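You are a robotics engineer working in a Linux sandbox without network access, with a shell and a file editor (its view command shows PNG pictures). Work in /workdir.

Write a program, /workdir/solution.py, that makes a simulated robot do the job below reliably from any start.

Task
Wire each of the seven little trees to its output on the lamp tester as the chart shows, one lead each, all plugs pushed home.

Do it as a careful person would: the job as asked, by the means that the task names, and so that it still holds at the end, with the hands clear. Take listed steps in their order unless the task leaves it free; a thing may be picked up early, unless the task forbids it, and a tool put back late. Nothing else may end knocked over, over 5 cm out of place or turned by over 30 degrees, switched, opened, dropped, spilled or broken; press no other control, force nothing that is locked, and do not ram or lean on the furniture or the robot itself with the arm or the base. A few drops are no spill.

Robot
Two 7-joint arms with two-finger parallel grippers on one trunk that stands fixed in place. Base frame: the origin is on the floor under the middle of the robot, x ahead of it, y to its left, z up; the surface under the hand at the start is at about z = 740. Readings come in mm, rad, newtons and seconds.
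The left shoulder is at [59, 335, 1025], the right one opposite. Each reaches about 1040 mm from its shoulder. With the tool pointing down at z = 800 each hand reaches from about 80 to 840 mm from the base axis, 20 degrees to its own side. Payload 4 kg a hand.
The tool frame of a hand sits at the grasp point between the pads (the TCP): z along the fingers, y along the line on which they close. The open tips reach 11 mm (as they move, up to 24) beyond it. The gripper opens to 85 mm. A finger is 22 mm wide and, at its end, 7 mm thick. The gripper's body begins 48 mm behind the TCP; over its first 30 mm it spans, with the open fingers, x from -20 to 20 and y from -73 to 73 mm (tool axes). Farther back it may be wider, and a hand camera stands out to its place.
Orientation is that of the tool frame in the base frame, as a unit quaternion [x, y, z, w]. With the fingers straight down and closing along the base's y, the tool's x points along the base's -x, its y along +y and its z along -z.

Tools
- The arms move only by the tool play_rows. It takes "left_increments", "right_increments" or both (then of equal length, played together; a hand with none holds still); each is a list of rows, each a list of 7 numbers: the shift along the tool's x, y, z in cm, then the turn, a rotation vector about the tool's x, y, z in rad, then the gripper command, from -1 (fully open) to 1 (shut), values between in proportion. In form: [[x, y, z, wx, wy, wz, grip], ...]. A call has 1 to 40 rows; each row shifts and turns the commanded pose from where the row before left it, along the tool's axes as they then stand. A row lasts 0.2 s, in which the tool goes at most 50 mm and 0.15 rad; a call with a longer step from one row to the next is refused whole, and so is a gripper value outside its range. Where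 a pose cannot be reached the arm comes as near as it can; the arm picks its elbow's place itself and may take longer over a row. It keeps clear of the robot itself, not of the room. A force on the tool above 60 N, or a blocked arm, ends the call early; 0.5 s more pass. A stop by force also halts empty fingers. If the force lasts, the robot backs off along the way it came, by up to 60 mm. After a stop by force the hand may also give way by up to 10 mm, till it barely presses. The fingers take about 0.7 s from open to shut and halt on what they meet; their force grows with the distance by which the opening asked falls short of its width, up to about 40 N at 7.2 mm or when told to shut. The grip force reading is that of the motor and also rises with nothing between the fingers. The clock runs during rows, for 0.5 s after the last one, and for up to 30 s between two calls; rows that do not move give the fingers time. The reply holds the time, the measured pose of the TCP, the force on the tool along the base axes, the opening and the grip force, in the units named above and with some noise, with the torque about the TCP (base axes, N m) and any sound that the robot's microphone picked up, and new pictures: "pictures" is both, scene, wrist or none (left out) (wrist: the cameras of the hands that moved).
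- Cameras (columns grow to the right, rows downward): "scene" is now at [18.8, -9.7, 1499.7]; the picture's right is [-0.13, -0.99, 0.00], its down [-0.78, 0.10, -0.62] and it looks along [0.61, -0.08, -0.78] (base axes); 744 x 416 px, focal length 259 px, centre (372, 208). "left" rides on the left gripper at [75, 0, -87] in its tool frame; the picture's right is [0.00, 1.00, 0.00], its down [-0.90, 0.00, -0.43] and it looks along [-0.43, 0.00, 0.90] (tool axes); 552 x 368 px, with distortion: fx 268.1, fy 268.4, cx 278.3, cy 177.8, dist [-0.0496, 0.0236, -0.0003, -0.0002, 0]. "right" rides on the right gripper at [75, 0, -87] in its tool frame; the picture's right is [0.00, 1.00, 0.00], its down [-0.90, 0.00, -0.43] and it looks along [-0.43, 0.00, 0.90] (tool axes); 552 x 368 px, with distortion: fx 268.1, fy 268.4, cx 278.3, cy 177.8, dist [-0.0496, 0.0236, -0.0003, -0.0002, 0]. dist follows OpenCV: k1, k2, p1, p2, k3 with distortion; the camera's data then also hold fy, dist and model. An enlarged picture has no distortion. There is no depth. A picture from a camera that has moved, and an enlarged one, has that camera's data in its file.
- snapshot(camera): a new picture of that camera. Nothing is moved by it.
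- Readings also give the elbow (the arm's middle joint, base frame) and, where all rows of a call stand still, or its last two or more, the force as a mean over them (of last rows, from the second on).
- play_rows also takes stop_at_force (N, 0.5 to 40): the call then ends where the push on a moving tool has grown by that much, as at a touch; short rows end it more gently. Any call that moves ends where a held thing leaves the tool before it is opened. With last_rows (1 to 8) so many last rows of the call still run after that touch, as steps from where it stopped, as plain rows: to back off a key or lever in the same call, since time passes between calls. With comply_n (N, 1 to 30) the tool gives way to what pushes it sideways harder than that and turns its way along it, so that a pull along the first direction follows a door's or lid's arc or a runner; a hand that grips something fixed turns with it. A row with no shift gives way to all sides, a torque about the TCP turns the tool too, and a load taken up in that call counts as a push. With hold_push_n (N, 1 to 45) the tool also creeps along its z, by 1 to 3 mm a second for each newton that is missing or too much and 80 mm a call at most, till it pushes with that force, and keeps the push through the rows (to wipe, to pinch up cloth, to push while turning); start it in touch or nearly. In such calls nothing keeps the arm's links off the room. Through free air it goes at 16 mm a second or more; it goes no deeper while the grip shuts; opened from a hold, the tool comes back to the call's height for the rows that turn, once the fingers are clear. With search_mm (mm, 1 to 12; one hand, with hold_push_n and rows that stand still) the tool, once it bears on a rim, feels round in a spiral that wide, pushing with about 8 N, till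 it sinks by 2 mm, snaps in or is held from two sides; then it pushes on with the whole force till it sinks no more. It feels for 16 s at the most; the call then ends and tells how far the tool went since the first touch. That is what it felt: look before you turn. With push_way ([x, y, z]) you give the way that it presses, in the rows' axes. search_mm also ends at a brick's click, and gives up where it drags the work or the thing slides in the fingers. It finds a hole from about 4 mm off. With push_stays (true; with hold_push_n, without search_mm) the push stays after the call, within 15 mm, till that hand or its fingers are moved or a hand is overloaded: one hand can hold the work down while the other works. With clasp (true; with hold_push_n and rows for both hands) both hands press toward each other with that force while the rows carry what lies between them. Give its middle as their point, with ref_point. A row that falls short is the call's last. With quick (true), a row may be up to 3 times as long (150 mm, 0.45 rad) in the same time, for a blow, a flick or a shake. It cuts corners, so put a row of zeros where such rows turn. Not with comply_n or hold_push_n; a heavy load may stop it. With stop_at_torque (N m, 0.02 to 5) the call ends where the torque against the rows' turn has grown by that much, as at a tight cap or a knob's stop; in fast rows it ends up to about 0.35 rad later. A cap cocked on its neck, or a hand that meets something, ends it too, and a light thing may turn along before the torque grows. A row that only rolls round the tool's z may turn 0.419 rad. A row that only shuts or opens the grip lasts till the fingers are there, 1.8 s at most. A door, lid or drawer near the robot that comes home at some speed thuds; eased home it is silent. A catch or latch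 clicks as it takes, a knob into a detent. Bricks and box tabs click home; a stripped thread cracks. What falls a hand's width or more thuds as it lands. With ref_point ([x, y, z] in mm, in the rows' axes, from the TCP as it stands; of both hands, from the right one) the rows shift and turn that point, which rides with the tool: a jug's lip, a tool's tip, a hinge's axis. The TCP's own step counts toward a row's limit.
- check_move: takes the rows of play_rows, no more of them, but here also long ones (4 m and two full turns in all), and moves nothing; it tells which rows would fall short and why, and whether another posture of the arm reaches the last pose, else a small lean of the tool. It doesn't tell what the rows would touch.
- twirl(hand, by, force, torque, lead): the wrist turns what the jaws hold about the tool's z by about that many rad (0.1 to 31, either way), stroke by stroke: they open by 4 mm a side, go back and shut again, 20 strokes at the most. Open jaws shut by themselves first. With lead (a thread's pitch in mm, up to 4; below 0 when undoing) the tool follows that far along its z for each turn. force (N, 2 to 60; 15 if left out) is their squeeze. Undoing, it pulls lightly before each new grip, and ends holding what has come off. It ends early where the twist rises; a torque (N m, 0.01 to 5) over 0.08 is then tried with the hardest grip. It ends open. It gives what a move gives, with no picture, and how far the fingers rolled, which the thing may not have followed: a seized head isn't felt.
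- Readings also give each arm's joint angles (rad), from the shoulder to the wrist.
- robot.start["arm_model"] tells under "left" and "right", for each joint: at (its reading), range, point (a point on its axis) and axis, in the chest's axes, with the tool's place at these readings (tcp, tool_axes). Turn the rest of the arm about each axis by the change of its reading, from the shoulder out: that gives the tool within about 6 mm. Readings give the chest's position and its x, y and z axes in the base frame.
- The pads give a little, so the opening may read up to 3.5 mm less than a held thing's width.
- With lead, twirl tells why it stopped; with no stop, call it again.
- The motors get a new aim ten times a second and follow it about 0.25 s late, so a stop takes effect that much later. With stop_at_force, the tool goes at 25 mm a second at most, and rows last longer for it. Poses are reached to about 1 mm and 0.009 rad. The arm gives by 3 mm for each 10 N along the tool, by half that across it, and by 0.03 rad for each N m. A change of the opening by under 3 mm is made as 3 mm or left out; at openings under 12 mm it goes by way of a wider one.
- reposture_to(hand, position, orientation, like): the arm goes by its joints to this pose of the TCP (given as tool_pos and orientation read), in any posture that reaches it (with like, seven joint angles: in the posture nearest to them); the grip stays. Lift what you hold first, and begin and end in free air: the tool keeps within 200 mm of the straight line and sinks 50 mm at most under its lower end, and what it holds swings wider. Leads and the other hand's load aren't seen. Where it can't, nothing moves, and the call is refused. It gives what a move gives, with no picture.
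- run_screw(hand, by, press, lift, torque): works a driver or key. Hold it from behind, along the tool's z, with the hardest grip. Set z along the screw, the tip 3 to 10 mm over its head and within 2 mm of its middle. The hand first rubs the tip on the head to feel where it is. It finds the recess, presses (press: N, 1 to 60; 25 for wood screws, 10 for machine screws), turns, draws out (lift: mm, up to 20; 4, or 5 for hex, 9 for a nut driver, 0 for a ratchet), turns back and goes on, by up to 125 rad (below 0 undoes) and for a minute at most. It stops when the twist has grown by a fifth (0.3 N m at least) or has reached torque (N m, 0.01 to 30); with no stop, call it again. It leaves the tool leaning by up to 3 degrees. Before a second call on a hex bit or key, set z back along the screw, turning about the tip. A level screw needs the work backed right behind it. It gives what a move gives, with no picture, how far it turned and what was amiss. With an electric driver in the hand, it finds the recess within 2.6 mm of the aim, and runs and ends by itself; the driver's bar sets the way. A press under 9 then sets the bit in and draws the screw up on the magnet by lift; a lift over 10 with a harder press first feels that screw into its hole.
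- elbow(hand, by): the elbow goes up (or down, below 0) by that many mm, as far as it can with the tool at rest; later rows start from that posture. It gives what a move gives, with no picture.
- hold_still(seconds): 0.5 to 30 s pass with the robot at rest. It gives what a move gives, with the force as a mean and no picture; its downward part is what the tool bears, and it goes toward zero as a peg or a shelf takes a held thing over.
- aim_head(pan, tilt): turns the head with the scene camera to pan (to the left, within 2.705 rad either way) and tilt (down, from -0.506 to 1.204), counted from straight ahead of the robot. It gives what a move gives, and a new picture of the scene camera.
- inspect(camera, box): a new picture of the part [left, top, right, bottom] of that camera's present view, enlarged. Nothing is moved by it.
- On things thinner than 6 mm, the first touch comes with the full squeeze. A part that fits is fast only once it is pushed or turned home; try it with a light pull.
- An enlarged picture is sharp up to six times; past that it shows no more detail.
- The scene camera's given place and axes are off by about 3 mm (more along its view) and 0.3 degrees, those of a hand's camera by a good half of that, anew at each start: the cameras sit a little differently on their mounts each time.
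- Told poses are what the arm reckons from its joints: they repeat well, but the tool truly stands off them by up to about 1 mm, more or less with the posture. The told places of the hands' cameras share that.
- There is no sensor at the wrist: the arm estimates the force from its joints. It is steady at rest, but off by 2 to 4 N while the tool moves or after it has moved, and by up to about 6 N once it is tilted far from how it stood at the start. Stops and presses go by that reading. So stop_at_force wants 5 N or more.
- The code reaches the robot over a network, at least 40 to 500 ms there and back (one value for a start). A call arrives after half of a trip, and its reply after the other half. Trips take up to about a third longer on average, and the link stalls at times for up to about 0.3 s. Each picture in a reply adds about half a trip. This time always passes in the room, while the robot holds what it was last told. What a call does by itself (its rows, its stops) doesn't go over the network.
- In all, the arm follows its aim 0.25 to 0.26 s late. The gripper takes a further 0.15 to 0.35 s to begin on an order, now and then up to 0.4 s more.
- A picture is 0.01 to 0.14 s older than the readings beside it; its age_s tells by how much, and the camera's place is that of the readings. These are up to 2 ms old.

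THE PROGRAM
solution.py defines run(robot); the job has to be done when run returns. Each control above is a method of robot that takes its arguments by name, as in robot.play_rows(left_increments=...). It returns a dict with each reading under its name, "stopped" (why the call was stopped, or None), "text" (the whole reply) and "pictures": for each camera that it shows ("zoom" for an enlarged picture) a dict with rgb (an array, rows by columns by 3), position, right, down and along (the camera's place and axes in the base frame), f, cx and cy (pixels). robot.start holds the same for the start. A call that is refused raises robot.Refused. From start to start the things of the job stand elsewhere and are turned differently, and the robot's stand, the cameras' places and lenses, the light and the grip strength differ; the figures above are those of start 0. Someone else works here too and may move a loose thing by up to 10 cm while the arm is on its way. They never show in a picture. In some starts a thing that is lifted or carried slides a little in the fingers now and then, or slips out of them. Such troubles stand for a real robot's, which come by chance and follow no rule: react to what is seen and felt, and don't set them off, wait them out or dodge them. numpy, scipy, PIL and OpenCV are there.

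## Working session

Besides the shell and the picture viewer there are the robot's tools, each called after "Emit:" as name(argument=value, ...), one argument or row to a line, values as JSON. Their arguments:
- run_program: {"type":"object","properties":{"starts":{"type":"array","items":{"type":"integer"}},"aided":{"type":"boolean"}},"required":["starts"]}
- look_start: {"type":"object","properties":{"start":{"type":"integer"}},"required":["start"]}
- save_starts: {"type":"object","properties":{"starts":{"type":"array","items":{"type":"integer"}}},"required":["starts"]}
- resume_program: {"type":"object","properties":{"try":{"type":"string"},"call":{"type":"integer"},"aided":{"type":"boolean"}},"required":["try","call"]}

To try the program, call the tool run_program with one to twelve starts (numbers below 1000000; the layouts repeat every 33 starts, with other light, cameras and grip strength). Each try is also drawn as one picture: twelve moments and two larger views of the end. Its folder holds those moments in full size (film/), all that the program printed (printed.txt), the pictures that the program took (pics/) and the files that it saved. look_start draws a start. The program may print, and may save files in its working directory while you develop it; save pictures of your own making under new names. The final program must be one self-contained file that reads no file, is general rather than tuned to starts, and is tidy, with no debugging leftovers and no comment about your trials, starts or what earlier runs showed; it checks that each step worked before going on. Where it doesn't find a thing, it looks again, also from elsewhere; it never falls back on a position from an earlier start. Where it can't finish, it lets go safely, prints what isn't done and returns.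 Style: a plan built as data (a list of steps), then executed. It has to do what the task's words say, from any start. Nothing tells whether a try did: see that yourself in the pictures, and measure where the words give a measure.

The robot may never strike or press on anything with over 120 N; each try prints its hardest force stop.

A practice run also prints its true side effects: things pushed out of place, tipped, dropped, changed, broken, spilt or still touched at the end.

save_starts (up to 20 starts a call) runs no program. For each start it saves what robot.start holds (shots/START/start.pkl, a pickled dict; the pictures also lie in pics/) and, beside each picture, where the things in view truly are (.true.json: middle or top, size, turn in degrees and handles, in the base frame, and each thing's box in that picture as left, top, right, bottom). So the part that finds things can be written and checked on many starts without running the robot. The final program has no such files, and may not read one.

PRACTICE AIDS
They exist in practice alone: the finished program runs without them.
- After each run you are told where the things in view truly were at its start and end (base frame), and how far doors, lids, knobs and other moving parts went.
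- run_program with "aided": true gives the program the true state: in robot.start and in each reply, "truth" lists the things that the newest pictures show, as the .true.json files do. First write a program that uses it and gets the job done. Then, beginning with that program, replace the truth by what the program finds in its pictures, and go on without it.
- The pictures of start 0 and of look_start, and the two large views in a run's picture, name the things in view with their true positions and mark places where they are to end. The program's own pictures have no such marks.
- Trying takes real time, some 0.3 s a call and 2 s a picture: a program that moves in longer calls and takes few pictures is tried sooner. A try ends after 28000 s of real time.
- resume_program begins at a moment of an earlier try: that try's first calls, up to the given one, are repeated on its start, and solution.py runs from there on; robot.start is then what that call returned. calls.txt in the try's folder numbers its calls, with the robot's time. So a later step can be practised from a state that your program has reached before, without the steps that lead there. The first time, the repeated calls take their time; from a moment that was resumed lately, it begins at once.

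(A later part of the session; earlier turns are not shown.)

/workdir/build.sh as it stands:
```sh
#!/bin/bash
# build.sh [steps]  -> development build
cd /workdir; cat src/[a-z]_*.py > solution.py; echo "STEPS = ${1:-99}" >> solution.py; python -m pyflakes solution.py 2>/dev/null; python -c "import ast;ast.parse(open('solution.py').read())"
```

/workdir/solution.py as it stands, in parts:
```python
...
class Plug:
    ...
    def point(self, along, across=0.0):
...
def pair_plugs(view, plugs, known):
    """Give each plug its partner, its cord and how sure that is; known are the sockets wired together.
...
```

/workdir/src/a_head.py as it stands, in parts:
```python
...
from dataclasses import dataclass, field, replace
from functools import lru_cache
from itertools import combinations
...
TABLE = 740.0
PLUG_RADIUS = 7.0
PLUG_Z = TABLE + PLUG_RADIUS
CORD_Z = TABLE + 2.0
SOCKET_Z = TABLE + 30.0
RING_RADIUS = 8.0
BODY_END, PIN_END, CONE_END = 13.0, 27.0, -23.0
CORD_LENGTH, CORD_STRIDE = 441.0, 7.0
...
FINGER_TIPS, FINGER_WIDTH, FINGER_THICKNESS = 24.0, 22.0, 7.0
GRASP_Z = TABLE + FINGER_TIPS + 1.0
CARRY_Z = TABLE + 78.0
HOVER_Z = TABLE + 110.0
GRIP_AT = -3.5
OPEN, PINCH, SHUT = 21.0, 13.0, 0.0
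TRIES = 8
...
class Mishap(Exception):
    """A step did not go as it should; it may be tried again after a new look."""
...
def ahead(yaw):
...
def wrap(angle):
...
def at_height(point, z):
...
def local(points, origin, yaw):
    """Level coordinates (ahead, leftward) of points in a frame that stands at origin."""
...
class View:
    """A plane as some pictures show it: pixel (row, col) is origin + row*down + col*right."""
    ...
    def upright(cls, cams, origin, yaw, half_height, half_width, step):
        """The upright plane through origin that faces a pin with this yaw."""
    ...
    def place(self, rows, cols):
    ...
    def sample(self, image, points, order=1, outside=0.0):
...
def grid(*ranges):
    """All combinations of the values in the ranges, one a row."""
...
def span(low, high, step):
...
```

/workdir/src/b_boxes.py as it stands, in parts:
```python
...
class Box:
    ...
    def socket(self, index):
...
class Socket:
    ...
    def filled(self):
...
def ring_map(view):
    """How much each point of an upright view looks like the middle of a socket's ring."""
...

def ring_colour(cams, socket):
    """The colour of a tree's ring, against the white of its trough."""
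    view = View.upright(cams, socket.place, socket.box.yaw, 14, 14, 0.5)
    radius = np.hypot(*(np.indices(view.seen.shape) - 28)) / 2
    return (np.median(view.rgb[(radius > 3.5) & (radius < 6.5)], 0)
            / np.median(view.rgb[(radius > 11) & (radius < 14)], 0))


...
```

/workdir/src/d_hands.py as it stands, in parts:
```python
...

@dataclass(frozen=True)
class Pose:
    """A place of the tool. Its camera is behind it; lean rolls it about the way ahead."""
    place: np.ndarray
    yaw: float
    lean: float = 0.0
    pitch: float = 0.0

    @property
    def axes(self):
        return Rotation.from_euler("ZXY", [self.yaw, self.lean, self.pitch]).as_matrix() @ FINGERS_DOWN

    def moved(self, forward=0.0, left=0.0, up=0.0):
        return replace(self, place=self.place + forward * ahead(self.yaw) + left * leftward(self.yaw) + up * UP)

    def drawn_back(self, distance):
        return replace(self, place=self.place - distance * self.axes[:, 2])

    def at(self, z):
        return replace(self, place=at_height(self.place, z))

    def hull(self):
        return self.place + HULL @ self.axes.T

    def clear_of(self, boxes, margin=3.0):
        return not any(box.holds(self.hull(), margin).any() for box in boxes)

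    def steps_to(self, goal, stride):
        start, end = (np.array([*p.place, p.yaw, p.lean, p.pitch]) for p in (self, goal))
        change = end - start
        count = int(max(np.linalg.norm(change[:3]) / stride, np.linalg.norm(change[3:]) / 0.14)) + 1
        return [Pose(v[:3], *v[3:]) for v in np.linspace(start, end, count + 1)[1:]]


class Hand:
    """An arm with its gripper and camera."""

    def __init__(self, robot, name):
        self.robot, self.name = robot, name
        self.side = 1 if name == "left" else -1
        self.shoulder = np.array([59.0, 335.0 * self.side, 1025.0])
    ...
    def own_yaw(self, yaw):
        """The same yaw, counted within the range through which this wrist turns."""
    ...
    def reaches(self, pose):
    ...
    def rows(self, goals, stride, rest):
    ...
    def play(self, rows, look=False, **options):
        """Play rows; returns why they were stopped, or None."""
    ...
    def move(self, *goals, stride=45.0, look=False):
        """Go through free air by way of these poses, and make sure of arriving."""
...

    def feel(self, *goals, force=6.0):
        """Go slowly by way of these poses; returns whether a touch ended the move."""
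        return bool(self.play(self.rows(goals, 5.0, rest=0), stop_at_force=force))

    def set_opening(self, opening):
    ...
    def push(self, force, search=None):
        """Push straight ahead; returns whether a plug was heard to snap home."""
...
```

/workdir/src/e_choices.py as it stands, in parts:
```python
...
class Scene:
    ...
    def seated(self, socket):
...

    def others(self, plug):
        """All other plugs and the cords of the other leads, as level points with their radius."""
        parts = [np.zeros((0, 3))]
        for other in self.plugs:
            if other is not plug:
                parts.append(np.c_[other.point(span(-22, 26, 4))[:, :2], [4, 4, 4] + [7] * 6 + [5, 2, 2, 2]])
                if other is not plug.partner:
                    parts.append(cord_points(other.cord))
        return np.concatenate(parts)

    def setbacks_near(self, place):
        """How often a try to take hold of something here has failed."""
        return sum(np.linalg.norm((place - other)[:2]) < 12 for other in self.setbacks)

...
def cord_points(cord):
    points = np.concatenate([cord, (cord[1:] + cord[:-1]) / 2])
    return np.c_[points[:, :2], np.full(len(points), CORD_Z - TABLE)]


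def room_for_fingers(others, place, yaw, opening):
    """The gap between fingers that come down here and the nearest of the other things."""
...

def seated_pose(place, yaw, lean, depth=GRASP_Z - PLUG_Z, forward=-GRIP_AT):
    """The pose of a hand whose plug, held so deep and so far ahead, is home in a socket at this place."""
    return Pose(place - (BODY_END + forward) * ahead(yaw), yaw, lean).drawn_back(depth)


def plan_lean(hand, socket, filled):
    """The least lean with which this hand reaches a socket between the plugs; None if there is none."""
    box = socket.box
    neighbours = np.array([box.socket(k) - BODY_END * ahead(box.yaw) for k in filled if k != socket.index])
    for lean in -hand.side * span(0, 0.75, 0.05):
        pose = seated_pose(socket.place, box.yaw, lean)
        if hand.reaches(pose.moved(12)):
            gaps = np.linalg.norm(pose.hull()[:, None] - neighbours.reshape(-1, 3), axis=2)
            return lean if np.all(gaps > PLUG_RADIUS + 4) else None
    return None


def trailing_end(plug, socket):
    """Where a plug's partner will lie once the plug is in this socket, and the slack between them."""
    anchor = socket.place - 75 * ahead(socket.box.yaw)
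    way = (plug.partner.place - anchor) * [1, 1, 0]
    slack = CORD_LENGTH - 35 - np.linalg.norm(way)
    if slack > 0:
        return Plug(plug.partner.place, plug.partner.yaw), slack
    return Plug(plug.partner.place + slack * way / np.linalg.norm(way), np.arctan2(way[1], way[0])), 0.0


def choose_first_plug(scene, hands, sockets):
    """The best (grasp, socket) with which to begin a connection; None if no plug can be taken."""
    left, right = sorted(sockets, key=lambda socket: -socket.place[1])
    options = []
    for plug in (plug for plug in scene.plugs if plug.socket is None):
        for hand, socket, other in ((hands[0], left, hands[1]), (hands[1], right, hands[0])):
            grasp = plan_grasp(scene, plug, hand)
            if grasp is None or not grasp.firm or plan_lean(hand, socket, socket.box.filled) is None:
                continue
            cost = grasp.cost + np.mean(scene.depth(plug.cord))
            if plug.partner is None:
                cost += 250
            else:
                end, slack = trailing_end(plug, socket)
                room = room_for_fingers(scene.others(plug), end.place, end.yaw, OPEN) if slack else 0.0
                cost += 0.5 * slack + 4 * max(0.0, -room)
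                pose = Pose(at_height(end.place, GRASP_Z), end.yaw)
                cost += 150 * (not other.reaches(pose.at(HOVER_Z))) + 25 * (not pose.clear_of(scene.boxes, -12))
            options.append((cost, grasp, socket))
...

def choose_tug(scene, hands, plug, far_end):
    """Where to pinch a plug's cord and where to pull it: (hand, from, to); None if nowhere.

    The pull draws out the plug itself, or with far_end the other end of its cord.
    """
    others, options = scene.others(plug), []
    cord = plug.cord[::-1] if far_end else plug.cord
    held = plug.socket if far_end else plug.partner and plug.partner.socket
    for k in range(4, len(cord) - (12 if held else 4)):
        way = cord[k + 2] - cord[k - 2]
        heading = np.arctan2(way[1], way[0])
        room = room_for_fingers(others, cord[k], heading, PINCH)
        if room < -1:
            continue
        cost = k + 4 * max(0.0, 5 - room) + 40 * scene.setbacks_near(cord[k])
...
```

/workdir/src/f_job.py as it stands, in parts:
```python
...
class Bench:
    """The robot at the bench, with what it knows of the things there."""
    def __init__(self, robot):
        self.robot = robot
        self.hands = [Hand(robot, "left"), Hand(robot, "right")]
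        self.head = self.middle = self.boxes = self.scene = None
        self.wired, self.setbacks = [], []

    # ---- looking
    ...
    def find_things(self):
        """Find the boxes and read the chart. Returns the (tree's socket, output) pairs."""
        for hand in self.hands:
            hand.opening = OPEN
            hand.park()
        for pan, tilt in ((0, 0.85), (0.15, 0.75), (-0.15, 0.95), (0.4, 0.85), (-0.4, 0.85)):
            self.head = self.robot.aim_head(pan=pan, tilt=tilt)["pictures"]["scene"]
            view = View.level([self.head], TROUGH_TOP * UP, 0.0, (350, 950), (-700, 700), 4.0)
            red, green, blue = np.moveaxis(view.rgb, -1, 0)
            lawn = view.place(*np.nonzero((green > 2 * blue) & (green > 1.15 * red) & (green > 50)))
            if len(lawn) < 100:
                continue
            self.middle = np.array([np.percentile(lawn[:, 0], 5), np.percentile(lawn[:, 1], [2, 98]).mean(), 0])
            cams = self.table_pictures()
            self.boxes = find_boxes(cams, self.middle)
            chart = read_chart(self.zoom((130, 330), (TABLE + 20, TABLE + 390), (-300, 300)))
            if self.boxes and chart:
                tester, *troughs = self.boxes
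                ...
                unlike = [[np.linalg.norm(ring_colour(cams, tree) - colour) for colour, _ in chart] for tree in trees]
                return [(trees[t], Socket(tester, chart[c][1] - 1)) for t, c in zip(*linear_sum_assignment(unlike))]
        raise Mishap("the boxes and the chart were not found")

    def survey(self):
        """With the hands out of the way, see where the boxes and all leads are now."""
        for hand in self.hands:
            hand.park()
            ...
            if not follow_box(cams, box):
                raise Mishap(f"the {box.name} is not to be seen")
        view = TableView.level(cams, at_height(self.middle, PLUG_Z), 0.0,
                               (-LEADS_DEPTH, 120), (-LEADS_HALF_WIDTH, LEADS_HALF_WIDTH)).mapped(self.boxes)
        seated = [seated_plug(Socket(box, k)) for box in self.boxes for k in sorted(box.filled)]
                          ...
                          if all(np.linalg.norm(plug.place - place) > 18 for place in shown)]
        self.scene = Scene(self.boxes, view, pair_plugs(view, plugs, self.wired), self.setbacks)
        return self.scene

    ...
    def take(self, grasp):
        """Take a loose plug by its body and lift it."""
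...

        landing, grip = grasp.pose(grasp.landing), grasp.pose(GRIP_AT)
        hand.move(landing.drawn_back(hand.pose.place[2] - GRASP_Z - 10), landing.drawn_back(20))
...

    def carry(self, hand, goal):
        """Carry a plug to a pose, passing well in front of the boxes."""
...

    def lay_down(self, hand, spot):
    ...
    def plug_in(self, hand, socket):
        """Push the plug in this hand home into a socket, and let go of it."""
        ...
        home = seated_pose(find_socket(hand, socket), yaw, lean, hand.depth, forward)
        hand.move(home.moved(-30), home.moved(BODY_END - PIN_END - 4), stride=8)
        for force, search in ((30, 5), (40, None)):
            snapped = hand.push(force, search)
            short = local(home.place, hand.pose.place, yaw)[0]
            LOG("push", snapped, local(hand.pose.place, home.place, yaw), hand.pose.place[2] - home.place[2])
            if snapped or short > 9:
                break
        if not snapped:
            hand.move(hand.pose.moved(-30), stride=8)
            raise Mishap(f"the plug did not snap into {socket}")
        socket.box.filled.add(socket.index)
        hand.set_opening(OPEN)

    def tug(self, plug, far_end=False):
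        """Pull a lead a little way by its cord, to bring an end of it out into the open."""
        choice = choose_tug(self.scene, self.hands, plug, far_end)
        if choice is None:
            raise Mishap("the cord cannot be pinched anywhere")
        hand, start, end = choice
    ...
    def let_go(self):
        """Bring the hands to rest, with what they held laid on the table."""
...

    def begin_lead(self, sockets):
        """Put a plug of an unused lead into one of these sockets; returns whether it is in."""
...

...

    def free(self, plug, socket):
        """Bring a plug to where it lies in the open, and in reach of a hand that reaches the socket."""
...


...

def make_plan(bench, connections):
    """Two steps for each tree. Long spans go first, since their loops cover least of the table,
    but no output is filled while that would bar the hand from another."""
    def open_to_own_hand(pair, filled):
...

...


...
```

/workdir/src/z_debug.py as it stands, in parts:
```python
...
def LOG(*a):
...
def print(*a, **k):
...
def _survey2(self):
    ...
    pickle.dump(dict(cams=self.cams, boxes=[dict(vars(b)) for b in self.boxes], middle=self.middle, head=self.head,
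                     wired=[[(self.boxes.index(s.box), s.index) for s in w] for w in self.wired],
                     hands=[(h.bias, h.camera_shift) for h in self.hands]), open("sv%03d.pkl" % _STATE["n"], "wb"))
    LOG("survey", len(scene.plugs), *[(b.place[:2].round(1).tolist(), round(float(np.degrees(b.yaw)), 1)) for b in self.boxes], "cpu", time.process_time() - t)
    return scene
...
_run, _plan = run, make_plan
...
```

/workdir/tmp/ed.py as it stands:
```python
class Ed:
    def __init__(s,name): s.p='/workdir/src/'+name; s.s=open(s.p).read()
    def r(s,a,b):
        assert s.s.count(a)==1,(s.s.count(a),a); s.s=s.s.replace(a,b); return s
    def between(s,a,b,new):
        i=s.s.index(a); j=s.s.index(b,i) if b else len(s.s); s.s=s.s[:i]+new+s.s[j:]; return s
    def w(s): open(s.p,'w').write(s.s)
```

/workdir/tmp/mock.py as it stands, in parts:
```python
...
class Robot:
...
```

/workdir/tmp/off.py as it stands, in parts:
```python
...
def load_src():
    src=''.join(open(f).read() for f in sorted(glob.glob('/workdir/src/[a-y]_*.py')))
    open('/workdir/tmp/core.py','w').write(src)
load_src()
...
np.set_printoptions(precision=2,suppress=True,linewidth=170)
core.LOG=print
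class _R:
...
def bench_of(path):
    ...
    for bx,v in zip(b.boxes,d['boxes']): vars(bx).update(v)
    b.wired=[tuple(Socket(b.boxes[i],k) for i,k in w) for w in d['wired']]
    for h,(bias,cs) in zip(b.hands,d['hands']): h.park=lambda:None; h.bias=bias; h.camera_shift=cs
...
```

```bash
cd /workdir; cp -r src tmp/src_v1; cat > tmp/e1.py <<'EOF'
import sys; sys.path.insert(0,'/workdir/tmp')
from ed import Ed
Ed('a_head.py').r('''PLUG_RADIUS = 7.0
PLUG_Z = TABLE + PLUG_RADIUS
CORD_Z = TABLE + 2.0
''','''PLUG_RADIUS, CORD_RADIUS = 7.0, 2.0
PLUG_Z = TABLE + PLUG_RADIUS
CORD_Z = TABLE + CORD_RADIUS
''').r('''GRIP_AT = -3.5
''','''HOIST_Z, HOIST_PITCH = TABLE + 530.0, -0.9
GRIP_AT = -7.0
''').w()

Ed('b_boxes.py').r('''def ring_colour(cams, socket):''','''def looks_empty(cams, socket):
    """Whether the whole ring of a socket is to be seen."""
    view = View.upright(cams, socket.place, socket.box.yaw, 20, 20, 0.7)
    score = ring_map(view)[23:35, 23:35].max()
    RINGS.append(round(float(score), 2))
    return score > 0.37

RINGS = []

def ring_colour(cams, socket):''').w()

Ed('d_hands.py').r('''    def feel(self, *goals, force=6.0):
        """Go slowly by way of these poses; returns whether a touch ended the move."""
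        return bool(self.play(self.rows(goals, 5.0, rest=0), stop_at_force=force))
''','''    def feel(self, *goals, force=6.0, stride=5.0):
        """Go slowly by way of these poses; returns whether a touch ended the move."""
        return bool(self.play(self.rows(goals, stride, rest=0), stop_at_force=force))
''').w()

e=Ed('e_choices.py')
e.between('''    def others(self, plug):''','''    def setbacks_near''','''    def other_plugs(self, *plugs):
        """All plugs but these, as level points with their radius."""
        return np.concatenate([np.zeros((0, 3))] + [
            np.c_[other.point(span(-22, 26, 4))[:, :2], [4, 4, 4] + [7] * 6 + [5, 2, 2, 2]]
            for other in self.plugs if other not in plugs])

    def other_cords(self, plug):
        """The cords of all other leads, as level points with their radius."""
        return np.concatenate([np.zeros((0, 3))] + [
            cord_points(other.cord) for other in self.plugs if other not in (plug, plug.partner)])

    @cached_property
    def edge_room(self):
        """A map of how far the table's edge, or a box, is from each point."""
        return ndimage.distance_transform_edt(self.view.on_table) * self.view.step

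''')
e.r("np.full(len(points), CORD_Z - TABLE)","np.full(len(points), CORD_RADIUS)")
e.between('''@dataclass
class Grasp:''','''def seated_pose''','''@dataclass
class Grasp:
    """The fingers come down at landing along the plug, and from there slide to its body.

    In a shallow grasp their tips stay above the cords beside the plug. Near a box the hand leans away from it.
    """
    hand: Hand
    plug: Plug
    landing: float
    opening: float
    shallow: bool
    lean: float
    backs_out: bool = False
    fit_to_plug_in: bool = True
    cost: float = 0.0

    @property
    def dip(self):
        """How much lower the one finger ends than the middle between the tips."""
        return 14 * abs(np.sin(self.lean))

    @property
    def depth(self):
        height = max(self.dip + 1, (2 * CORD_RADIUS + 0.5) * self.shallow)
        return FINGER_TIPS - (PLUG_RADIUS - height) / np.cos(self.lean)

    def pose(self, along):
        return Pose(self.plug.point(along), self.plug.yaw, self.lean).drawn_back(self.depth)


def plan_grasp(scene, plug, hand):
    """How this hand can take a loose plug without catching another cord; None if it cannot."""
    plugs = scene.other_plugs(plug)
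    things = np.r_[plugs, scene.other_cords(plug), cord_points(plug.cord[12:])]
    along, across = local(things, plug.place, plug.yaw).T
    crossings = along[abs(across) < 5]

    def crossed(low, high):
        return bool(((crossings > low) & (crossings < high)).any())

    def possible(pose):
        return (hand.reaches(pose) and hand.reaches(replace(pose, lean=0.0).at(HOVER_Z))
                and pose.clear_of(scene.boxes))

    setbacks = scene.setbacks_near(plug.place)
    options = []
    for landing, opening, usable, cost in ((GRIP_AT, OPEN, not crossed(-24, 10), 0),
                                           (-36, PINCH, not crossed(-50, -12), 25),
                                           (41, 3, not crossed(12, 55), 30)):
        room = room_for_fingers(plugs, plug.point(landing), plug.yaw, opening)
        shallow = room_for_fingers(things, plug.point(landing), plug.yaw, opening) < 1.5
        if usable and room > -1 and setbacks < 2:
            leaning = (Grasp(hand, plug, landing, opening, shallow, lean) for lean in (0, -0.1, 0.1, -0.2, 0.2, -0.3, 0.3))
            grasp = next((g for g in leaning if possible(g.pose(landing)) and possible(g.pose(GRIP_AT))), None)
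            if grasp:
                grasp.backs_out = landing <= GRIP_AT and crossed(-14, 32)
                grasp.fit_to_plug_in = abs(grasp.lean) < 0.25 and not crossed(-15, 15)
                grasp.cost = (cost + 40 * shallow + 15 * max(0.0, 3 - room) + 100 * abs(grasp.lean)
                              + 50 * (setbacks + plug.doubtful + crossed(-30, 32)))
                options.append(grasp)
    return min(options, key=lambda grasp: grasp.cost, default=None)


''')
e.between('''def plan_lean''','''def choose_tug''','''def plan_lean(hand, socket, filled):
    """The least lean with which this hand reaches a socket between the plugs; None if there is none."""
    box = socket.box
    neighbours = np.array([box.socket(k) - BODY_END * ahead(box.yaw) for k in filled if k != socket.index])
    for lean in -hand.side * span(0, 0.75, 0.05):
        pose = seated_pose(socket.place, box.yaw, lean)
        if hand.reaches(pose.moved(PUSH_RESERVE)):
            gaps = np.linalg.norm(pose.hull()[:, None] - neighbours.reshape(-1, 3), axis=2)
            return lean if np.all(gaps > PLUG_RADIUS + 4) else None
    return None


def best_hand(hands, socket):
    """The hand that reaches a socket most easily."""
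    return min(hands, key=lambda hand: np.linalg.norm(socket.place - hand.shoulder))


def hoisted(place):
    """The pose from which a lead hangs free over a place."""
    return Pose(at_height(place, HOIST_Z), 0.0, pitch=HOIST_PITCH).moved(HANG_BACK)


def free_spots(scene, lead, anchor):
    """Where on the table a plug may lie, its cord running to anchor: (places, yaws, how crowded)."""
    others = cKDTree(np.r_[scene.other_plugs(*lead), scene.other_cords(lead[0]), np.zeros((1, 3))][:, :2])
    places = grid(scene.depth(np.zeros(3)) - span(70, 300, 10), span(-540, 540, 15), [PLUG_Z])
    ways = (places - anchor) * [1, 1, 0]
    axes = places[:, None] + span(-45, 30, 15)[:, None] * (ways / np.linalg.norm(ways, axis=1)[:, None])[:, None]
    room = others.query(axes[..., :2])[0].min(1)
    edge = scene.view.sample(scene.edge_room, axes).min(1)
    return places, np.arctan2(ways[:, 1], ways[:, 0]), 4 * (45 - room).clip(0) + 8 * (55 - edge).clip(0)


def can_take_at(scene, hand, pose):
    return hand.reaches(pose) and hand.reaches(pose.at(HOVER_Z)) and pose.clear_of(scene.boxes, 15)


def choose_landing(scene, grasp, socket, taker):
    """Where a hoisted lead's lower plug is best set down for the taker: (cost, pose); None if nowhere."""
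    anchor = socket.place - 75 * ahead(socket.box.yaw)
    places, yaws, costs = free_spots(scene, (grasp.plug, grasp.plug.partner), anchor)
    slack = LAID_LENGTH - np.linalg.norm(places - anchor, axis=1)
    costs += 0.8 * slack + 0.3 * abs(wrap(yaws - taker.side * 1.9)) * 100
    for k in np.argsort(costs):
        pose = Pose(at_height(places[k], GRASP_Z), yaws[k])
        if slack[k] > 0 and can_take_at(scene, taker, pose) and grasp.hand.reaches(hoisted(pose.moved(PIN_END).place)):
            return costs[k], pose
    return None


def choose_lead(scene, hands, socket, mate):
    """The best unused lead for a socket: (grasp of one plug, landing of the other); None if none can be taken.

    Leads near the boxes go first, since the loops will cover that part of the table.
    """
    options = []
    for hand in hands:
        lean = plan_lean(hand, socket, socket.box.filled)
        for plug in scene.plugs if lean is not None else []:
            grasp = plug.socket is None and plan_grasp(scene, plug, hand)
            landing = grasp and grasp.fit_to_plug_in and choose_landing(scene, grasp, socket, best_hand(hands, mate))
            if landing:
                cost = grasp.cost + landing[0] + 200 * abs(lean) + 0.7 * np.mean(scene.depth(plug.cord))
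                options.append((cost + 60 * (plug.partner is None) + 1000 * (hand is not best_hand(hands, mate)), grasp, landing[1]))
    return min(options, key=lambda option: option[0])[1:] if options else None


def choose_grasp(scene, hands, plug, socket=None):
    """The best grasp of this plug, fit for plugging it in if a socket is given; None if there is none."""
    options = []
    for hand in hands:
        grasp = plan_grasp(scene, plug, hand)
        lean = plan_lean(hand, socket, socket.box.filled) if socket else 0.0
        if grasp and lean is not None and (grasp.fit_to_plug_in or socket is None):
            options.append((grasp.cost + 60 * abs(lean) + 20 * abs(hand.own_yaw(plug.yaw)), grasp))
    return min(options, key=lambda option: option[0])[1] if options else None


def choose_spot(scene, plug, hands):
    """A free spot on the table, away from where this plug lay, that all these hands reach.

    An unused lead may lie under others, so its plug is not taken back over them.
    """
    begun = plug.partner and plug.partner.socket
    anchor = plug.cord[-1] if begun else plug.cord[len(plug.cord) // 3]
    places, yaws, costs = free_spots(scene, (plug,), anchor)
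    travel = np.linalg.norm(places - plug.place, axis=1)
    costs += 0.3 * travel + 1000 * (travel < 50)
    if begun:
        slack = CORD_LENGTH - 10 - np.linalg.norm(places - anchor, axis=1)
        costs += 0.5 * slack + 1000 * (slack < 0)
    else:
        costs += 3 * (-local(places, plug.place, plug.yaw)[:, 0]).clip(0)
    for k in np.argsort(costs):
        pose = Pose(at_height(places[k], GRASP_Z), yaws[k])
        if all(can_take_at(scene, hand, pose) for hand in hands):
            return pose
    raise Mishap("there is no free spot on the table")


''')
e.r('''    others, options = scene.others(plug), []
''','''    others, options = np.r_[scene.other_plugs(plug), scene.other_cords(plug)], []
''').w()
Ed('a_head.py').r("from functools import lru_cache","from functools import cached_property, lru_cache").r('''GRIP_AT = -7.0
''','''HANG_BACK, LAID_LENGTH = 35.0, 410.0
PUSH_RESERVE = 32.0
GRIP_AT = -7.0
''').w()

f=Ed('f_job.py')
f.r('''        self.wired, self.setbacks = [], []
''','''        self.connections, self.setbacks = [], []
''')
f.r('''                raise Mishap(f"the {box.name} is not to be seen")
''','''                raise Mishap(f"the {box.name} is not to be seen")
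            box.filled = {k for k in box.filled if not looks_empty(cams, Socket(box, k))}
''')
f.r("pair_plugs(view, plugs, self.wired)","pair_plugs(view, plugs, self.connections)")
f.r('''"""Find the boxes and read the chart. Returns the (tree's socket, output) pairs."""''','''"""Find the boxes, and read from the chart which tree's socket belongs to which output."""''')
f.r('''                return [(trees[t], Socket(tester, chart[c][1] - 1)) for t, c in zip(*linear_sum_assignment(unlike))]
''','''                self.connections = [(trees[t], Socket(tester, chart[c][1] - 1))
                                    for t, c in zip(*linear_sum_assignment(unlike))]
                return
''')
f.between('''        landing, grip = grasp.pose(grasp.landing)''','''    def carry''','''        landing = grasp.pose(grasp.landing)
        hand.move(landing.drawn_back(hand.pose.place[2] - GRASP_Z - 10), landing.drawn_back(16))
        hand.feel(landing.drawn_back(-9))
        height = (hand.pose.drawn_back(-FINGER_TIPS).place[2] - grasp.dip) - TABLE
        LOG("touch", height, grasp.shallow)
        if height > 3 * CORD_RADIUS:
            raise Mishap("the fingers came down on something")
        on_cord = height > CORD_RADIUS + 0.3
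        grasp.shallow |= on_cord
        landing, grip = (grasp.pose(along).moved(up=np.clip(height - 2 * CORD_RADIUS * on_cord, -1.2, 1.2))
                         for along in (grasp.landing, GRIP_AT))
        hand.move(landing)
        if grasp.landing != GRIP_AT:
            hand.set_opening(OPEN)
            if hand.feel(grip, force=8):
                raise Mishap("the fingers could not slide to the plug")
        hand.set_opening(SHUT)
        if not hand.holds_plug:
            raise Mishap("the fingers did not close on the plug alone")
        hand.depth = grasp.depth
        grip = grip.moved(-28 if grasp.backs_out else 0)
        hand.move(grip, grip.drawn_back(CARRY_Z - GRASP_Z), stride=15)
        if not hand.holds_plug:
            raise Mishap("the plug slipped")
        self.setbacks.pop()

    def draw_out(self, hand, landing):
        """Hoist a lead from under the others, and set its lower plug down at the landing."""
        start = hand.pose
        top = hoisted(start.place)
        while not hand.reaches(top):
            top = replace(top, place=top.place + 0.1 * (hoisted(landing.place).place - top.place))
        if hand.feel(top, force=9, stride=14):
            self.setbacks.append(start.place)
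            hand.move(start, stride=28)
            raise Mishap("the lead is caught")
        SNAP(hand, "top")
        over = hoisted(landing.moved(PIN_END).place)
        hand.move(over, stride=14)
        SNAP(hand, "over")

''')
f.between('''        hand.move(home.moved(-30), home.moved(BODY_END''','''    def tug''','''        hand.move(home.moved(-30), home.moved(BODY_END - PIN_END - 4), stride=8)
        snapped = hand.push(30, search=5)
        LOG("push", snapped, local(hand.pose.place, home.place, yaw), hand.pose.place[2] - home.place[2])
        if not snapped and local(hand.pose.place, home.place, yaw)[0] < -9:
            hand.move(hand.pose.moved(-30), stride=8)
            raise Mishap(f"the pin did not find {socket}")
        if not snapped:
            hand.set_opening(OPEN)
            hand.move(hand.pose.moved(-5))
            hand.set_opening(SHUT)
            if not hand.holds_plug:
                raise Mishap(f"the plug fell from {socket}")
            snapped = hand.push(45)
            LOG("push again", snapped, local(hand.pose.place, home.place, yaw), hand.pose.place[2] - home.place[2])
        socket.box.filled.add(socket.index)
        hand.set_opening(OPEN)

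''')
f.between('''    def begin_lead''','''    def free''','''    def fill(self, socket, mate):
        """Bring a socket one move nearer to being filled, by the lead that is in its mate or by an unused one."""
        if mate.filled:
            self.finish_lead(socket, self.scene.seated(mate))
        else:
            self.begin_lead(socket, mate)

    def begin_lead(self, socket, mate):
        choice = choose_lead(self.scene, self.hands, socket, mate)
        if choice is None:
            loose = [plug for plug in self.scene.plugs if plug.socket is None]
            if not loose:
                raise Mishap("no loose plug is to be seen")
            taker = best_hand(self.hands, mate)
            return self.free(max(loose, key=lambda plug: taker.side * plug.place[1]), taker)
        grasp, landing = choice
        LOG("first", socket, grasp.hand.name, grasp.plug.place, grasp.plug.yaw, grasp.landing, grasp.lean, grasp.cost, "to", landing.place, landing.yaw)
        self.take(grasp)
        self.draw_out(grasp.hand, landing)
        self.plug_in(grasp.hand, socket)

    def finish_lead(self, socket, begun):
        plug = begun.partner
        if plug is None:
            return self.tug(begun, far_end=True)
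        grasp = choose_grasp(self.scene, self.hands, plug, socket)
        LOG("second", socket, plug.place, plug.yaw, plug.sureness, grasp and (grasp.hand.name, grasp.landing, grasp.lean, round(grasp.cost)))
        if grasp is None or plug.sureness < 6:
            return self.free(plug, best_hand(self.hands, socket))
        self.take(grasp)
        self.plug_in(grasp.hand, socket)

''')
f.between('''    def free(''',None,'''    def free(self, plug, taker):
        """Bring a plug to where it lies in the open, and in the taker's reach."""
        grasp = choose_grasp(self.scene, self.hands, plug)
        LOG("free", plug.place, grasp and grasp.hand.name)
        if grasp is None:
            return self.tug(plug)
        spot = choose_spot(self.scene, plug, {grasp.hand, taker})
        self.take(grasp)
        self.lay_down(grasp.hand, spot)


@dataclass
class Step:
    """Push a plug home into socket; its lead's other plug belongs in mate."""
    socket: Socket
    mate: Socket
    tries: int = 0

    def __str__(self):
        return f"plug into {self.socket}"


def make_plan(bench):
    """Two steps for each tree: its output, then the tree itself.

    Each hand fills its farthest output first, while there is room to lean over the nearer ones.
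    """
    def order(connection):
        tree, output = connection
        hand = best_hand(bench.hands, tree)
        return -hand.side, hand.side * output.place[1]

    return [step for tree, output in sorted(bench.connections, key=order)
            for step in (Step(output, tree), Step(tree, output))]


def carry_out(bench, plan):
    """Look, and work at the first step that is not done, until all are done or one fails too often."""
    step = plan[0]
    while step.tries < TRIES:
        try:
            bench.survey()
            step = next((step for step in plan if not step.socket.filled), None)
            if step is None:
                return
            bench.fill(step.socket, step.mate)
        except (Mishap, bench.robot.Refused) as trouble:
            print(f"{step}: {trouble}")
            bench.let_go()
        step.tries += 1


def run(robot):
    bench = Bench(robot)
    try:
        bench.find_things()
    except (Mishap, robot.Refused) as trouble:
        print(f"Nothing is wired: {trouble}")
        return
    plan = make_plan(bench)
    carry_out(bench, plan)
    bench.let_go()
    undone = [step for step in plan if not step.socket.filled]
    for step in undone:
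        print(f"Not done: {step}")
    if not undone:
        print("All seven trees are wired.")
''').w()

z=Ed('z_debug.py')
z.r("for w in self.wired]","for w in self.connections]")
z.r('''"cpu", time.process_time() - t)''','''"rings", max(RINGS, default=0)); RINGS.clear()''')
z.r('''def make_plan(bench, connections):
    plan = _plan(bench, connections)
    LOG("plan", [s.sockets[1].index + 1 for s in plan[::2]])''','''def SNAP(hand, name):
    if SNAPS:
        hand.robot.snapshot(camera="scene"); LOG("snap", name, hand.pose.place, hand.reply[hand.name + "_force"])
def make_plan(bench):
    plan = _plan(bench)
    LOG("plan", [s.socket.index + 1 for s in plan[::2]])''').w()
EOF
python tmp/e1.py; sed -i 's/echo "STEPS = ${1:-99}" >> solution.py/echo "STEPS, SNAPS = ${1:-99}, ${2:-0}" >> solution.py/' build.sh; sed -i 's/b.wired=/b.connections=/' tmp/off.py; ./build.sh 4 1; cat tmp/mock.py; ls shots | tr '\n' ' '; ls runs/008_start7 runs/008_start18 | tr '\n' ' '
```

```text
from off import *
import random
class Robot:
    class Refused(Exception): pass
    def __init__(s,i):
        s.start=pickle.load(open(f'/workdir/shots/{i}/start.pkl','rb')); s.r=dict(s.start); s.sv=pickle.load(open(f'/workdir/runs/008_start{i}/survey.pkl','rb')); s.k=0; s.n=0
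    def aim_head(s,**k): return {'pictures':{'scene':s.sv['scene']}}
    def hold_still(s,**k): return s.r
    def inspect(s,camera,box):
        key='chart' if box[1]<90 and 150<box[0] and box[2]<600 else 'z0' if box[0]+box[2]<744 else 'z1'
        return {'pictures':{'zoom':s.sv[key]}}
    def play_rows(s,**k):
        h='left' if 'left_increments' in k else 'right'; rows=k[h+'_increments']; r=dict(s.r); s.n+=len(rows)+3
        assert 1<=len(rows)<=40; json.dumps(k)
        p=np.array(r[h+'_tool_pos']); R=Rotation.from_quat(r[h+'_orientation']).as_matrix()
        for row in rows:
            assert np.linalg.norm(row[:3])<=5 and np.linalg.norm(row[3:6])<=.15 and -1<=row[6]<=1,row
            p=p+R@np.array(row[:3])*10; R=R@Rotation.from_rotvec(row[3:6]).as_matrix()
        w=(1-row[6])*42.5
        r.update({h+'_tool_pos':p.tolist(),h+'_orientation':Rotation.from_matrix(R).as_quat().tolist(),h+'_grip_width':w if w>1 else random.choice([13.7,13.7,13.7,4]),'stopped':None,'text':'heard: snap' if random.random()<.7 else ''})
        r['pictures']={h:dict(s.sv['z0'] if p[1]>0 else s.sv['z1'])}; s.r=r
        return r
core.held_plug=lambda h:3.0
core.find_socket=lambda h,s:s.place
core.LOG=lambda *a:None
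for i in map(int,sys.argv[1:]):
    random.seed(i); r=Robot(i); core.run(r); print('sim s',r.n*.2)
0 1 10 11 12 13 14 15 16 17 18 19 2 3 33 34 35 36 37 38 39 4 40 41 42 43 44 45 46 47 48 49 5 50 51 52 6 7 8 9 runs/008_start18: calls.txt film film.png pics printed.txt solution.py survey.pkl  runs/008_start7: calls.txt film film.png pics printed.txt solution.py survey.pkl 
```

```bash
cd /workdir/tmp; sed -i 's/^core.LOG=print/core.LOG=print; core.SNAP=lambda *a:None/' off.py; timeout 500 python mock.py 0 2>&1 | tail -12; cat > t9.py <<'EOF'
from off import *
import mock
for i in (0,1,2,7,13,18):
    b=Bench(mock.Robot(i)); b.find_things(); plan=make_plan(b); t=time.time(); sc=b.survey()
    print('start',i,[ (bx.place[:2].round(),round(bx.yaw,2)) for bx in b.boxes], len(sc.plugs))
    filled=set()
    for st in plan[::2]:
        t=time.time(); c=choose_lead(sc,b.hands,st.socket,st.mate)
        h=best_hand(b.hands,st.mate)
        print('  ',st.socket.index+1,'lean',plan_lean(h,st.socket,filled),plan_lean(h,st.mate,set()), c and (c[0].hand.name,c[0].plug.place[:2].round(),round(c[0].cost),c[1].place[:2].round(),round(c[1].yaw,2)), round(time.time()-t,1))
        filled.add(st.socket.index)
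EOF
python t9.py
```

```text
Not done: plug into socket 2 of the long trough
Not done: plug into socket 2 of the tester
Not done: plug into socket 1 of the long trough
Not done: plug into socket 1 of the tester
Not done: plug into socket 3 of the long trough
Not done: plug into socket 3 of the tester
Not done: plug into socket 1 of the short trough
Not done: plug into socket 5 of the tester
Not done: plug into socket 3 of the short trough
Not done: plug into socket 7 of the tester
Not done: plug into socket 2 of the short trough
sim s 224.4
start 0 [(array([700., -80.]), np.float64(0.01)), (array([698., 216.]), np.float64(0.01)), (array([ 670., -340.]), np.float64(-0.13))] 14
   6 lean -0.6000000000000001 -0.0 ('left', array([635., 319.]), 0, array([619., 240.]), np.float64(1.59)) 0.4
   4 lean -0.35000000000000003 -0.0 ('left', array([635., 319.]), 0, array([609., 315.]), np.float64(1.61)) 0.6
   2 lean -0.15000000000000002 -0.0 ('left', array([635., 319.]), 0, array([519., 390.]), np.float64(1.83)) 1.1
   1 lean -0.05 -0.0 ('left', array([635., 319.]), 0, array([499., 420.]), np.float64(1.88)) 0.7
   3 lean 0.0 0.0 ('right', array([ 592., -354.]), 0, array([ 579., -435.]), np.float64(-1.69)) 0.6
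   5 lean 0.0 0.0 ('right', array([ 654., -167.]), 20, array([ 579., -525.]), np.float64(-1.68)) 0.5
   7 lean 0.0 0.0 ('right', array([ 654., -167.]), 20, array([ 519., -540.]), np.float64(-1.87)) 0.5
start 1 [(array([647., -33.]), np.float64(0.0)), (array([646., 261.]), np.float64(0.0)), (array([ 648., -297.]), np.float64(-0.0))] 14
   6 lean -0.2 -0.0 ('left', array([600., 386.]), 0, array([497., 285.]), np.float64(1.76)) 0.4
   4 lean -0.0 -0.0 ('left', array([600., 386.]), 0, array([497., 360.]), np.float64(1.76)) 0.6
   2 lean -0.0 -0.0 ('left', array([600., 386.]), 0, array([487., 435.]), np.float64(1.78)) 0.6
   1 lean -0.0 -0.0 ('left', array([600., 386.]), 0, array([487., 480.]), np.float64(1.78)) 0.6
   3 lean 0.0 0.0 ('right', array([610., -97.]), 20, array([ 437., -375.]), np.float64(-1.91)) 0.8
   5 lean 0.0 0.0 ('right', array([610., -97.]), 20, array([ 467., -465.]), np.float64(-1.83)) 0.8
   7 lean 0.0 0.0 ('right', array([610., -97.]), 20, array([ 557., -540.]), np.float64(-1.61)) 0.8
start 2 [(array([603., -81.]), np.float64(-0.01)), (array([597., 212.]), np.float64(-0.02)), (array([ 592., -356.]), np.float64(0.07))] 14
   6 lean -0.15000000000000002 -0.0 ('left', array([402., 189.]), 0, array([387., 225.]), np.float64(1.92)) 0.3
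   4 lean -0.0 -0.0 ('left', array([522., 337.]), 0, array([397., 300.]), np.float64(1.9)) 0.4
   2 lean -0.0 -0.0 ('left', array([522., 337.]), 0, array([397., 375.]), np.float64(1.9)) 0.5
   1 lean -0.0 -0.0 ('left', array([522., 337.]), 0, array([397., 420.]), np.float64(1.9)) 0.6
   3 lean 0.0 0.0 ('right', array([ 490., -395.]), 0, array([ 497., -450.]), np.float64(-1.65)) 0.4
   5 lean 0.0 0.0 ('right', array([ 514., -152.]), 0, array([ 427., -510.]), np.float64(-1.82)) 0.5
   7 lean 0.0 0.0 ('right', array([ 514., -152.]), 0, array([ 407., -540.]), np.float64(-1.9)) 0.5
start 7 [(array([649., -77.]), np.float64(0.0)), (array([648., 220.]), np.float64(0.0)), (array([ 632., -339.]), np.float64(-0.08))] 13
   6 lean -0.30000000000000004 -0.0 ('left', array([609., 346.]), 20, array([563., 255.]), np.float64(1.6)) 0.2
   4 lean -0.1 -0.0 ('left', array([609., 346.]), 20, array([463., 315.]), np.float64(1.85)) 0.3
   2 lean -0.0 -0.0 ('left', array([609., 346.]), 20, array([453., 390.]), np.float64(1.87)) 0.4
   1 lean -0.0 -0.0 ('left', array([609., 346.]), 20, array([443., 420.]), np.float64(1.9)) 0.5
   3 lean 0.0 0.0 ('right', array([ 526., -422.]), 0, array([ 473., -435.]), np.float64(-1.82)) 0.7
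   5 lean 0.0 0.0 ('right', array([ 526., -422.]), 0, array([ 473., -510.]), np.float64(-1.82)) 1.0
   7 lean 0.0 0.0 ('right', array([ 526., -422.]), 0, array([ 463., -540.]), np.float64(-1.88)) 1.0
start 13 [(array([590., -32.]), np.float64(0.06)), (array([597., 265.]), np.float64(0.0)), (array([ 582., -291.]), np.float64(-0.05))] 14
   6 lean -0.0 -0.0 ('left', array([542., 340.]), 0, array([520., 285.]), np.float64(1.57)) 0.4
   4 lean -0.0 -0.0 ('left', array([542., 340.]), 0, array([440., 360.]), np.float64(1.76)) 0.5
   2 lean -0.0 -0.0 ('left', array([542., 340.]), 0, array([410., 435.]), np.float64(1.82)) 0.7
   1 lean -0.0 -0.0 ('left', array([542., 340.]), 0, array([390., 465.]), np.float64(1.87)) 0.7
   3 lean 0.0 0.0 ('right', array([ 557., -143.]), 20, array([ 510., -405.]), np.float64(-1.58)) 0.6
   5 lean 0.0 0.0 ('right', array([ 557., -143.]), 20, array([ 470., -480.]), np.float64(-1.69)) 0.7
   7 lean 0.0 0.0 ('right', array([ 557., -143.]), 20, array([ 480., -540.]), np.float64(-1.68)) 0.7
start 18 [(array([646., -27.]), np.float64(-0.01)), (array([642., 263.]), np.float64(-0.01)), (array([ 643., -286.]), np.float64(-0.03))] 14
   6 lean -0.15000000000000002 -0.0 ('left', array([529., 439.]), 0, array([444., 285.]), np.float64(1.89)) 0.5
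   4 lean -0.0 -0.0 ('left', array([572., 382.]), 0, array([444., 360.]), np.float64(1.89)) 0.6
   2 lean -0.0 -0.0 ('left', array([572., 382.]), 0, array([444., 435.]), np.float64(1.89)) 0.6
   1 lean -0.0 -0.0 ('left', array([572., 382.]), 0, array([464., 480.]), np.float64(1.84)) 0.7
   3 lean 0.0 0.0 ('right', array([ 580., -304.]), 0, array([ 544., -390.]), np.float64(-1.64)) 0.6
   5 lean 0.0 0.0 ('right', array([ 580., -304.]), 0, array([ 434., -450.]), np.float64(-1.91)) 0.5
   7 lean 0.0 0.0 ('right', array([ 580., -304.]), 0, array([ 554., -540.]), np.float64(-1.61)) 0.7
```

```bash
cd /workdir; cat > tmp/e2.py <<'EOF'
import sys; sys.path.insert(0,'/workdir/tmp')
from ed import Ed
Ed('e_choices.py').r("return ndimage.distance_transform_edt(self.view.on_table) * self.view.step","return ndimage.distance_transform_edt(np.pad(self.view.on_table, 1))[1:-1, 1:-1] * self.view.step").r("4 * (45 - room).clip(0) + 8 * (55 - edge).clip(0)","4 * (45 - room).clip(0) + 8 * (55 - edge).clip(0) + (abs(places[:, 1]) - 450).clip(0)").w()
EOF
python tmp/e2.py; ./build.sh 4 1
```

```text
(no output)
```

Emit:
run_program(
  starts=[0,1],
)

```text
start 0: the program ran to its end; ended at 392 s after 140 calls; force stops 0; side effects: none; picture: runs/012_start0/film.png
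truly, at the start (base frame, mm): test lead middle [465.0, 16.0, 743.0]; lead plug middle [457.0, 260.0, 747.0], turned -179.0 degrees; lead plug middle [475.0, -227.0, 747.0], turned 3.0 degrees; test lead middle [510.0, -167.0, 742.0]; lead plug middle [493.0, 77.0, 747.0], turned -176.0 degrees; lead plug middle [528.0, -410.0, 747.0], turned 5.0 degrees; test lead middle [525.0, -11.0, 743.0]; lead plug middle [512.0, 233.0, 747.0], turned 3.0 degrees; lead plug middle [535.0, -254.0, 747.0], turned -177.0 degrees; test lead middle [584.0, -106.0, 743.0]; lead plug middle [574.0, 138.0, 747.0], turned 2.0 degrees; lead plug middle [588.0, -350.0, 747.0], turned -179.0 degrees; test lead middle [566.0, 5.0, 742.0]; lead plug middle [561.0, 249.0, 747.0], turned -178.0 degrees; lead plug middle [552.0, -238.0, 747.0], turned -9.0 degrees; test lead middle [625.0, -162.0, 743.0]
truly, at the end (base frame, mm): test lead middle [465.0, 16.0, 743.0]; lead plug middle [457.0, 260.0, 747.0], turned -179.0 degrees; lead plug middle [475.0, -227.0, 747.0], turned 3.0 degrees; test lead middle [510.0, -167.0, 742.0]; lead plug middle [493.0, 77.0, 747.0], turned -176.0 degrees; lead plug middle [528.0, -410.0, 747.0], turned 5.0 degrees; test lead middle [528.0, -36.0, 743.0]; lead plug middle [497.0, 190.0, 747.0], turned 38.0 degrees; lead plug middle [536.0, -274.0, 747.0], turned -169.0 degrees; test lead middle [577.0, -107.0, 742.0]; lead plug middle [558.0, 137.0, 747.0], turned 16.0 degrees; lead plug middle [589.0, -350.0, 747.0], turned 84.0 degrees; test lead middle [558.0, 5.0, 742.0]; lead plug middle [560.0, 248.0, 747.0], turned 174.0 degrees; lead plug middle [552.0, -238.0, 747.0], turned -9.0 degrees; test lead middle [586.0, 83.0, 757.0]
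#20 plug into socket 6 tester: the plug has slid in the fingers
#111 plug into socket 2 long trough: the left hand fell short of its aim
#115 plug into socket 2 long trough: the cord is not where it was
#119 plug into socket 2 long trough: the cord is not where it was
#123 plug into socket 2 long trough: the cord is not where it was
#127 plug into socket 2 long trough: the cord is not where it was
#131 plug into socket 2 long trough: the cord is not where it was
#135 plug into socket 2 long trough: the cord is not where it was
#139 plug into socket 2 long trough: the cord is not where it was
#140 Not done: plug into socket 2 long trough

start 1: the program ran to its end; ended at 189 s after 72 calls; force stops 0; side effects: none; picture: runs/012_start1/film.png
truly, at the start (base frame, mm): test lead middle [414.0, 51.0, 743.0]; lead plug middle [414.0, 295.0, 747.0], turned 180.0 degrees; lead plug middle [415.0, -193.0, 747.0], turned 1.0 degrees; test lead middle [470.0, -10.0, 742.0]; lead plug middle [450.0, 233.0, 747.0], turned -176.0 degrees; lead plug middle [492.0, -253.0, 747.0], turned 5.0 degrees; test lead middle [469.0, 124.0, 743.0]; lead plug middle [446.0, 367.0, 747.0], turned 6.0 degrees; lead plug middle [491.0, -119.0, 747.0], turned -175.0 degrees; test lead middle [514.0, -75.0, 743.0]; lead plug middle [523.0, 169.0, 747.0], turned -2.0 degrees; lead plug middle [504.0, -319.0, 747.0], turned 177.0 degrees; test lead middle [542.0, 108.0, 742.0]; lead plug middle [544.0, 352.0, 747.0], turned 179.0 degrees; lead plug middle [542.0, -136.0, 747.0], turned 0.0 degrees; test lead middle [568.0, -91.0, 743.0]
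truly, at the end (base frame, mm): test lead middle [414.0, 51.0, 743.0]; lead plug middle [414.0, 295.0, 747.0], turned 180.0 degrees; lead plug middle [415.0, -193.0, 747.0], turned 1.0 degrees; test lead middle [470.0, -10.0, 742.0]; lead plug middle [450.0, 233.0, 747.0], turned -176.0 degrees; lead plug middle [492.0, -253.0, 747.0], turned 5.0 degrees; test lead middle [469.0, 124.0, 743.0]; lead plug middle [446.0, 367.0, 747.0], turned 6.0 degrees; lead plug middle [491.0, -119.0, 747.0], turned -175.0 degrees; test lead middle [514.0, -72.0, 742.0]; lead plug middle [522.0, 172.0, 747.0], turned 151.0 degrees; lead plug middle [505.0, -316.0, 747.0], turned 89.0 degrees; test lead middle [538.0, 135.0, 754.0]; lead plug middle [637.0, -28.0, 770.0], turned 90.0 degrees; lead plug middle [637.0, 299.0, 770.0], turned 91.0 degrees; test lead middle [568.0, -91.0, 743.0]
#72 All seven trees are wired.
```

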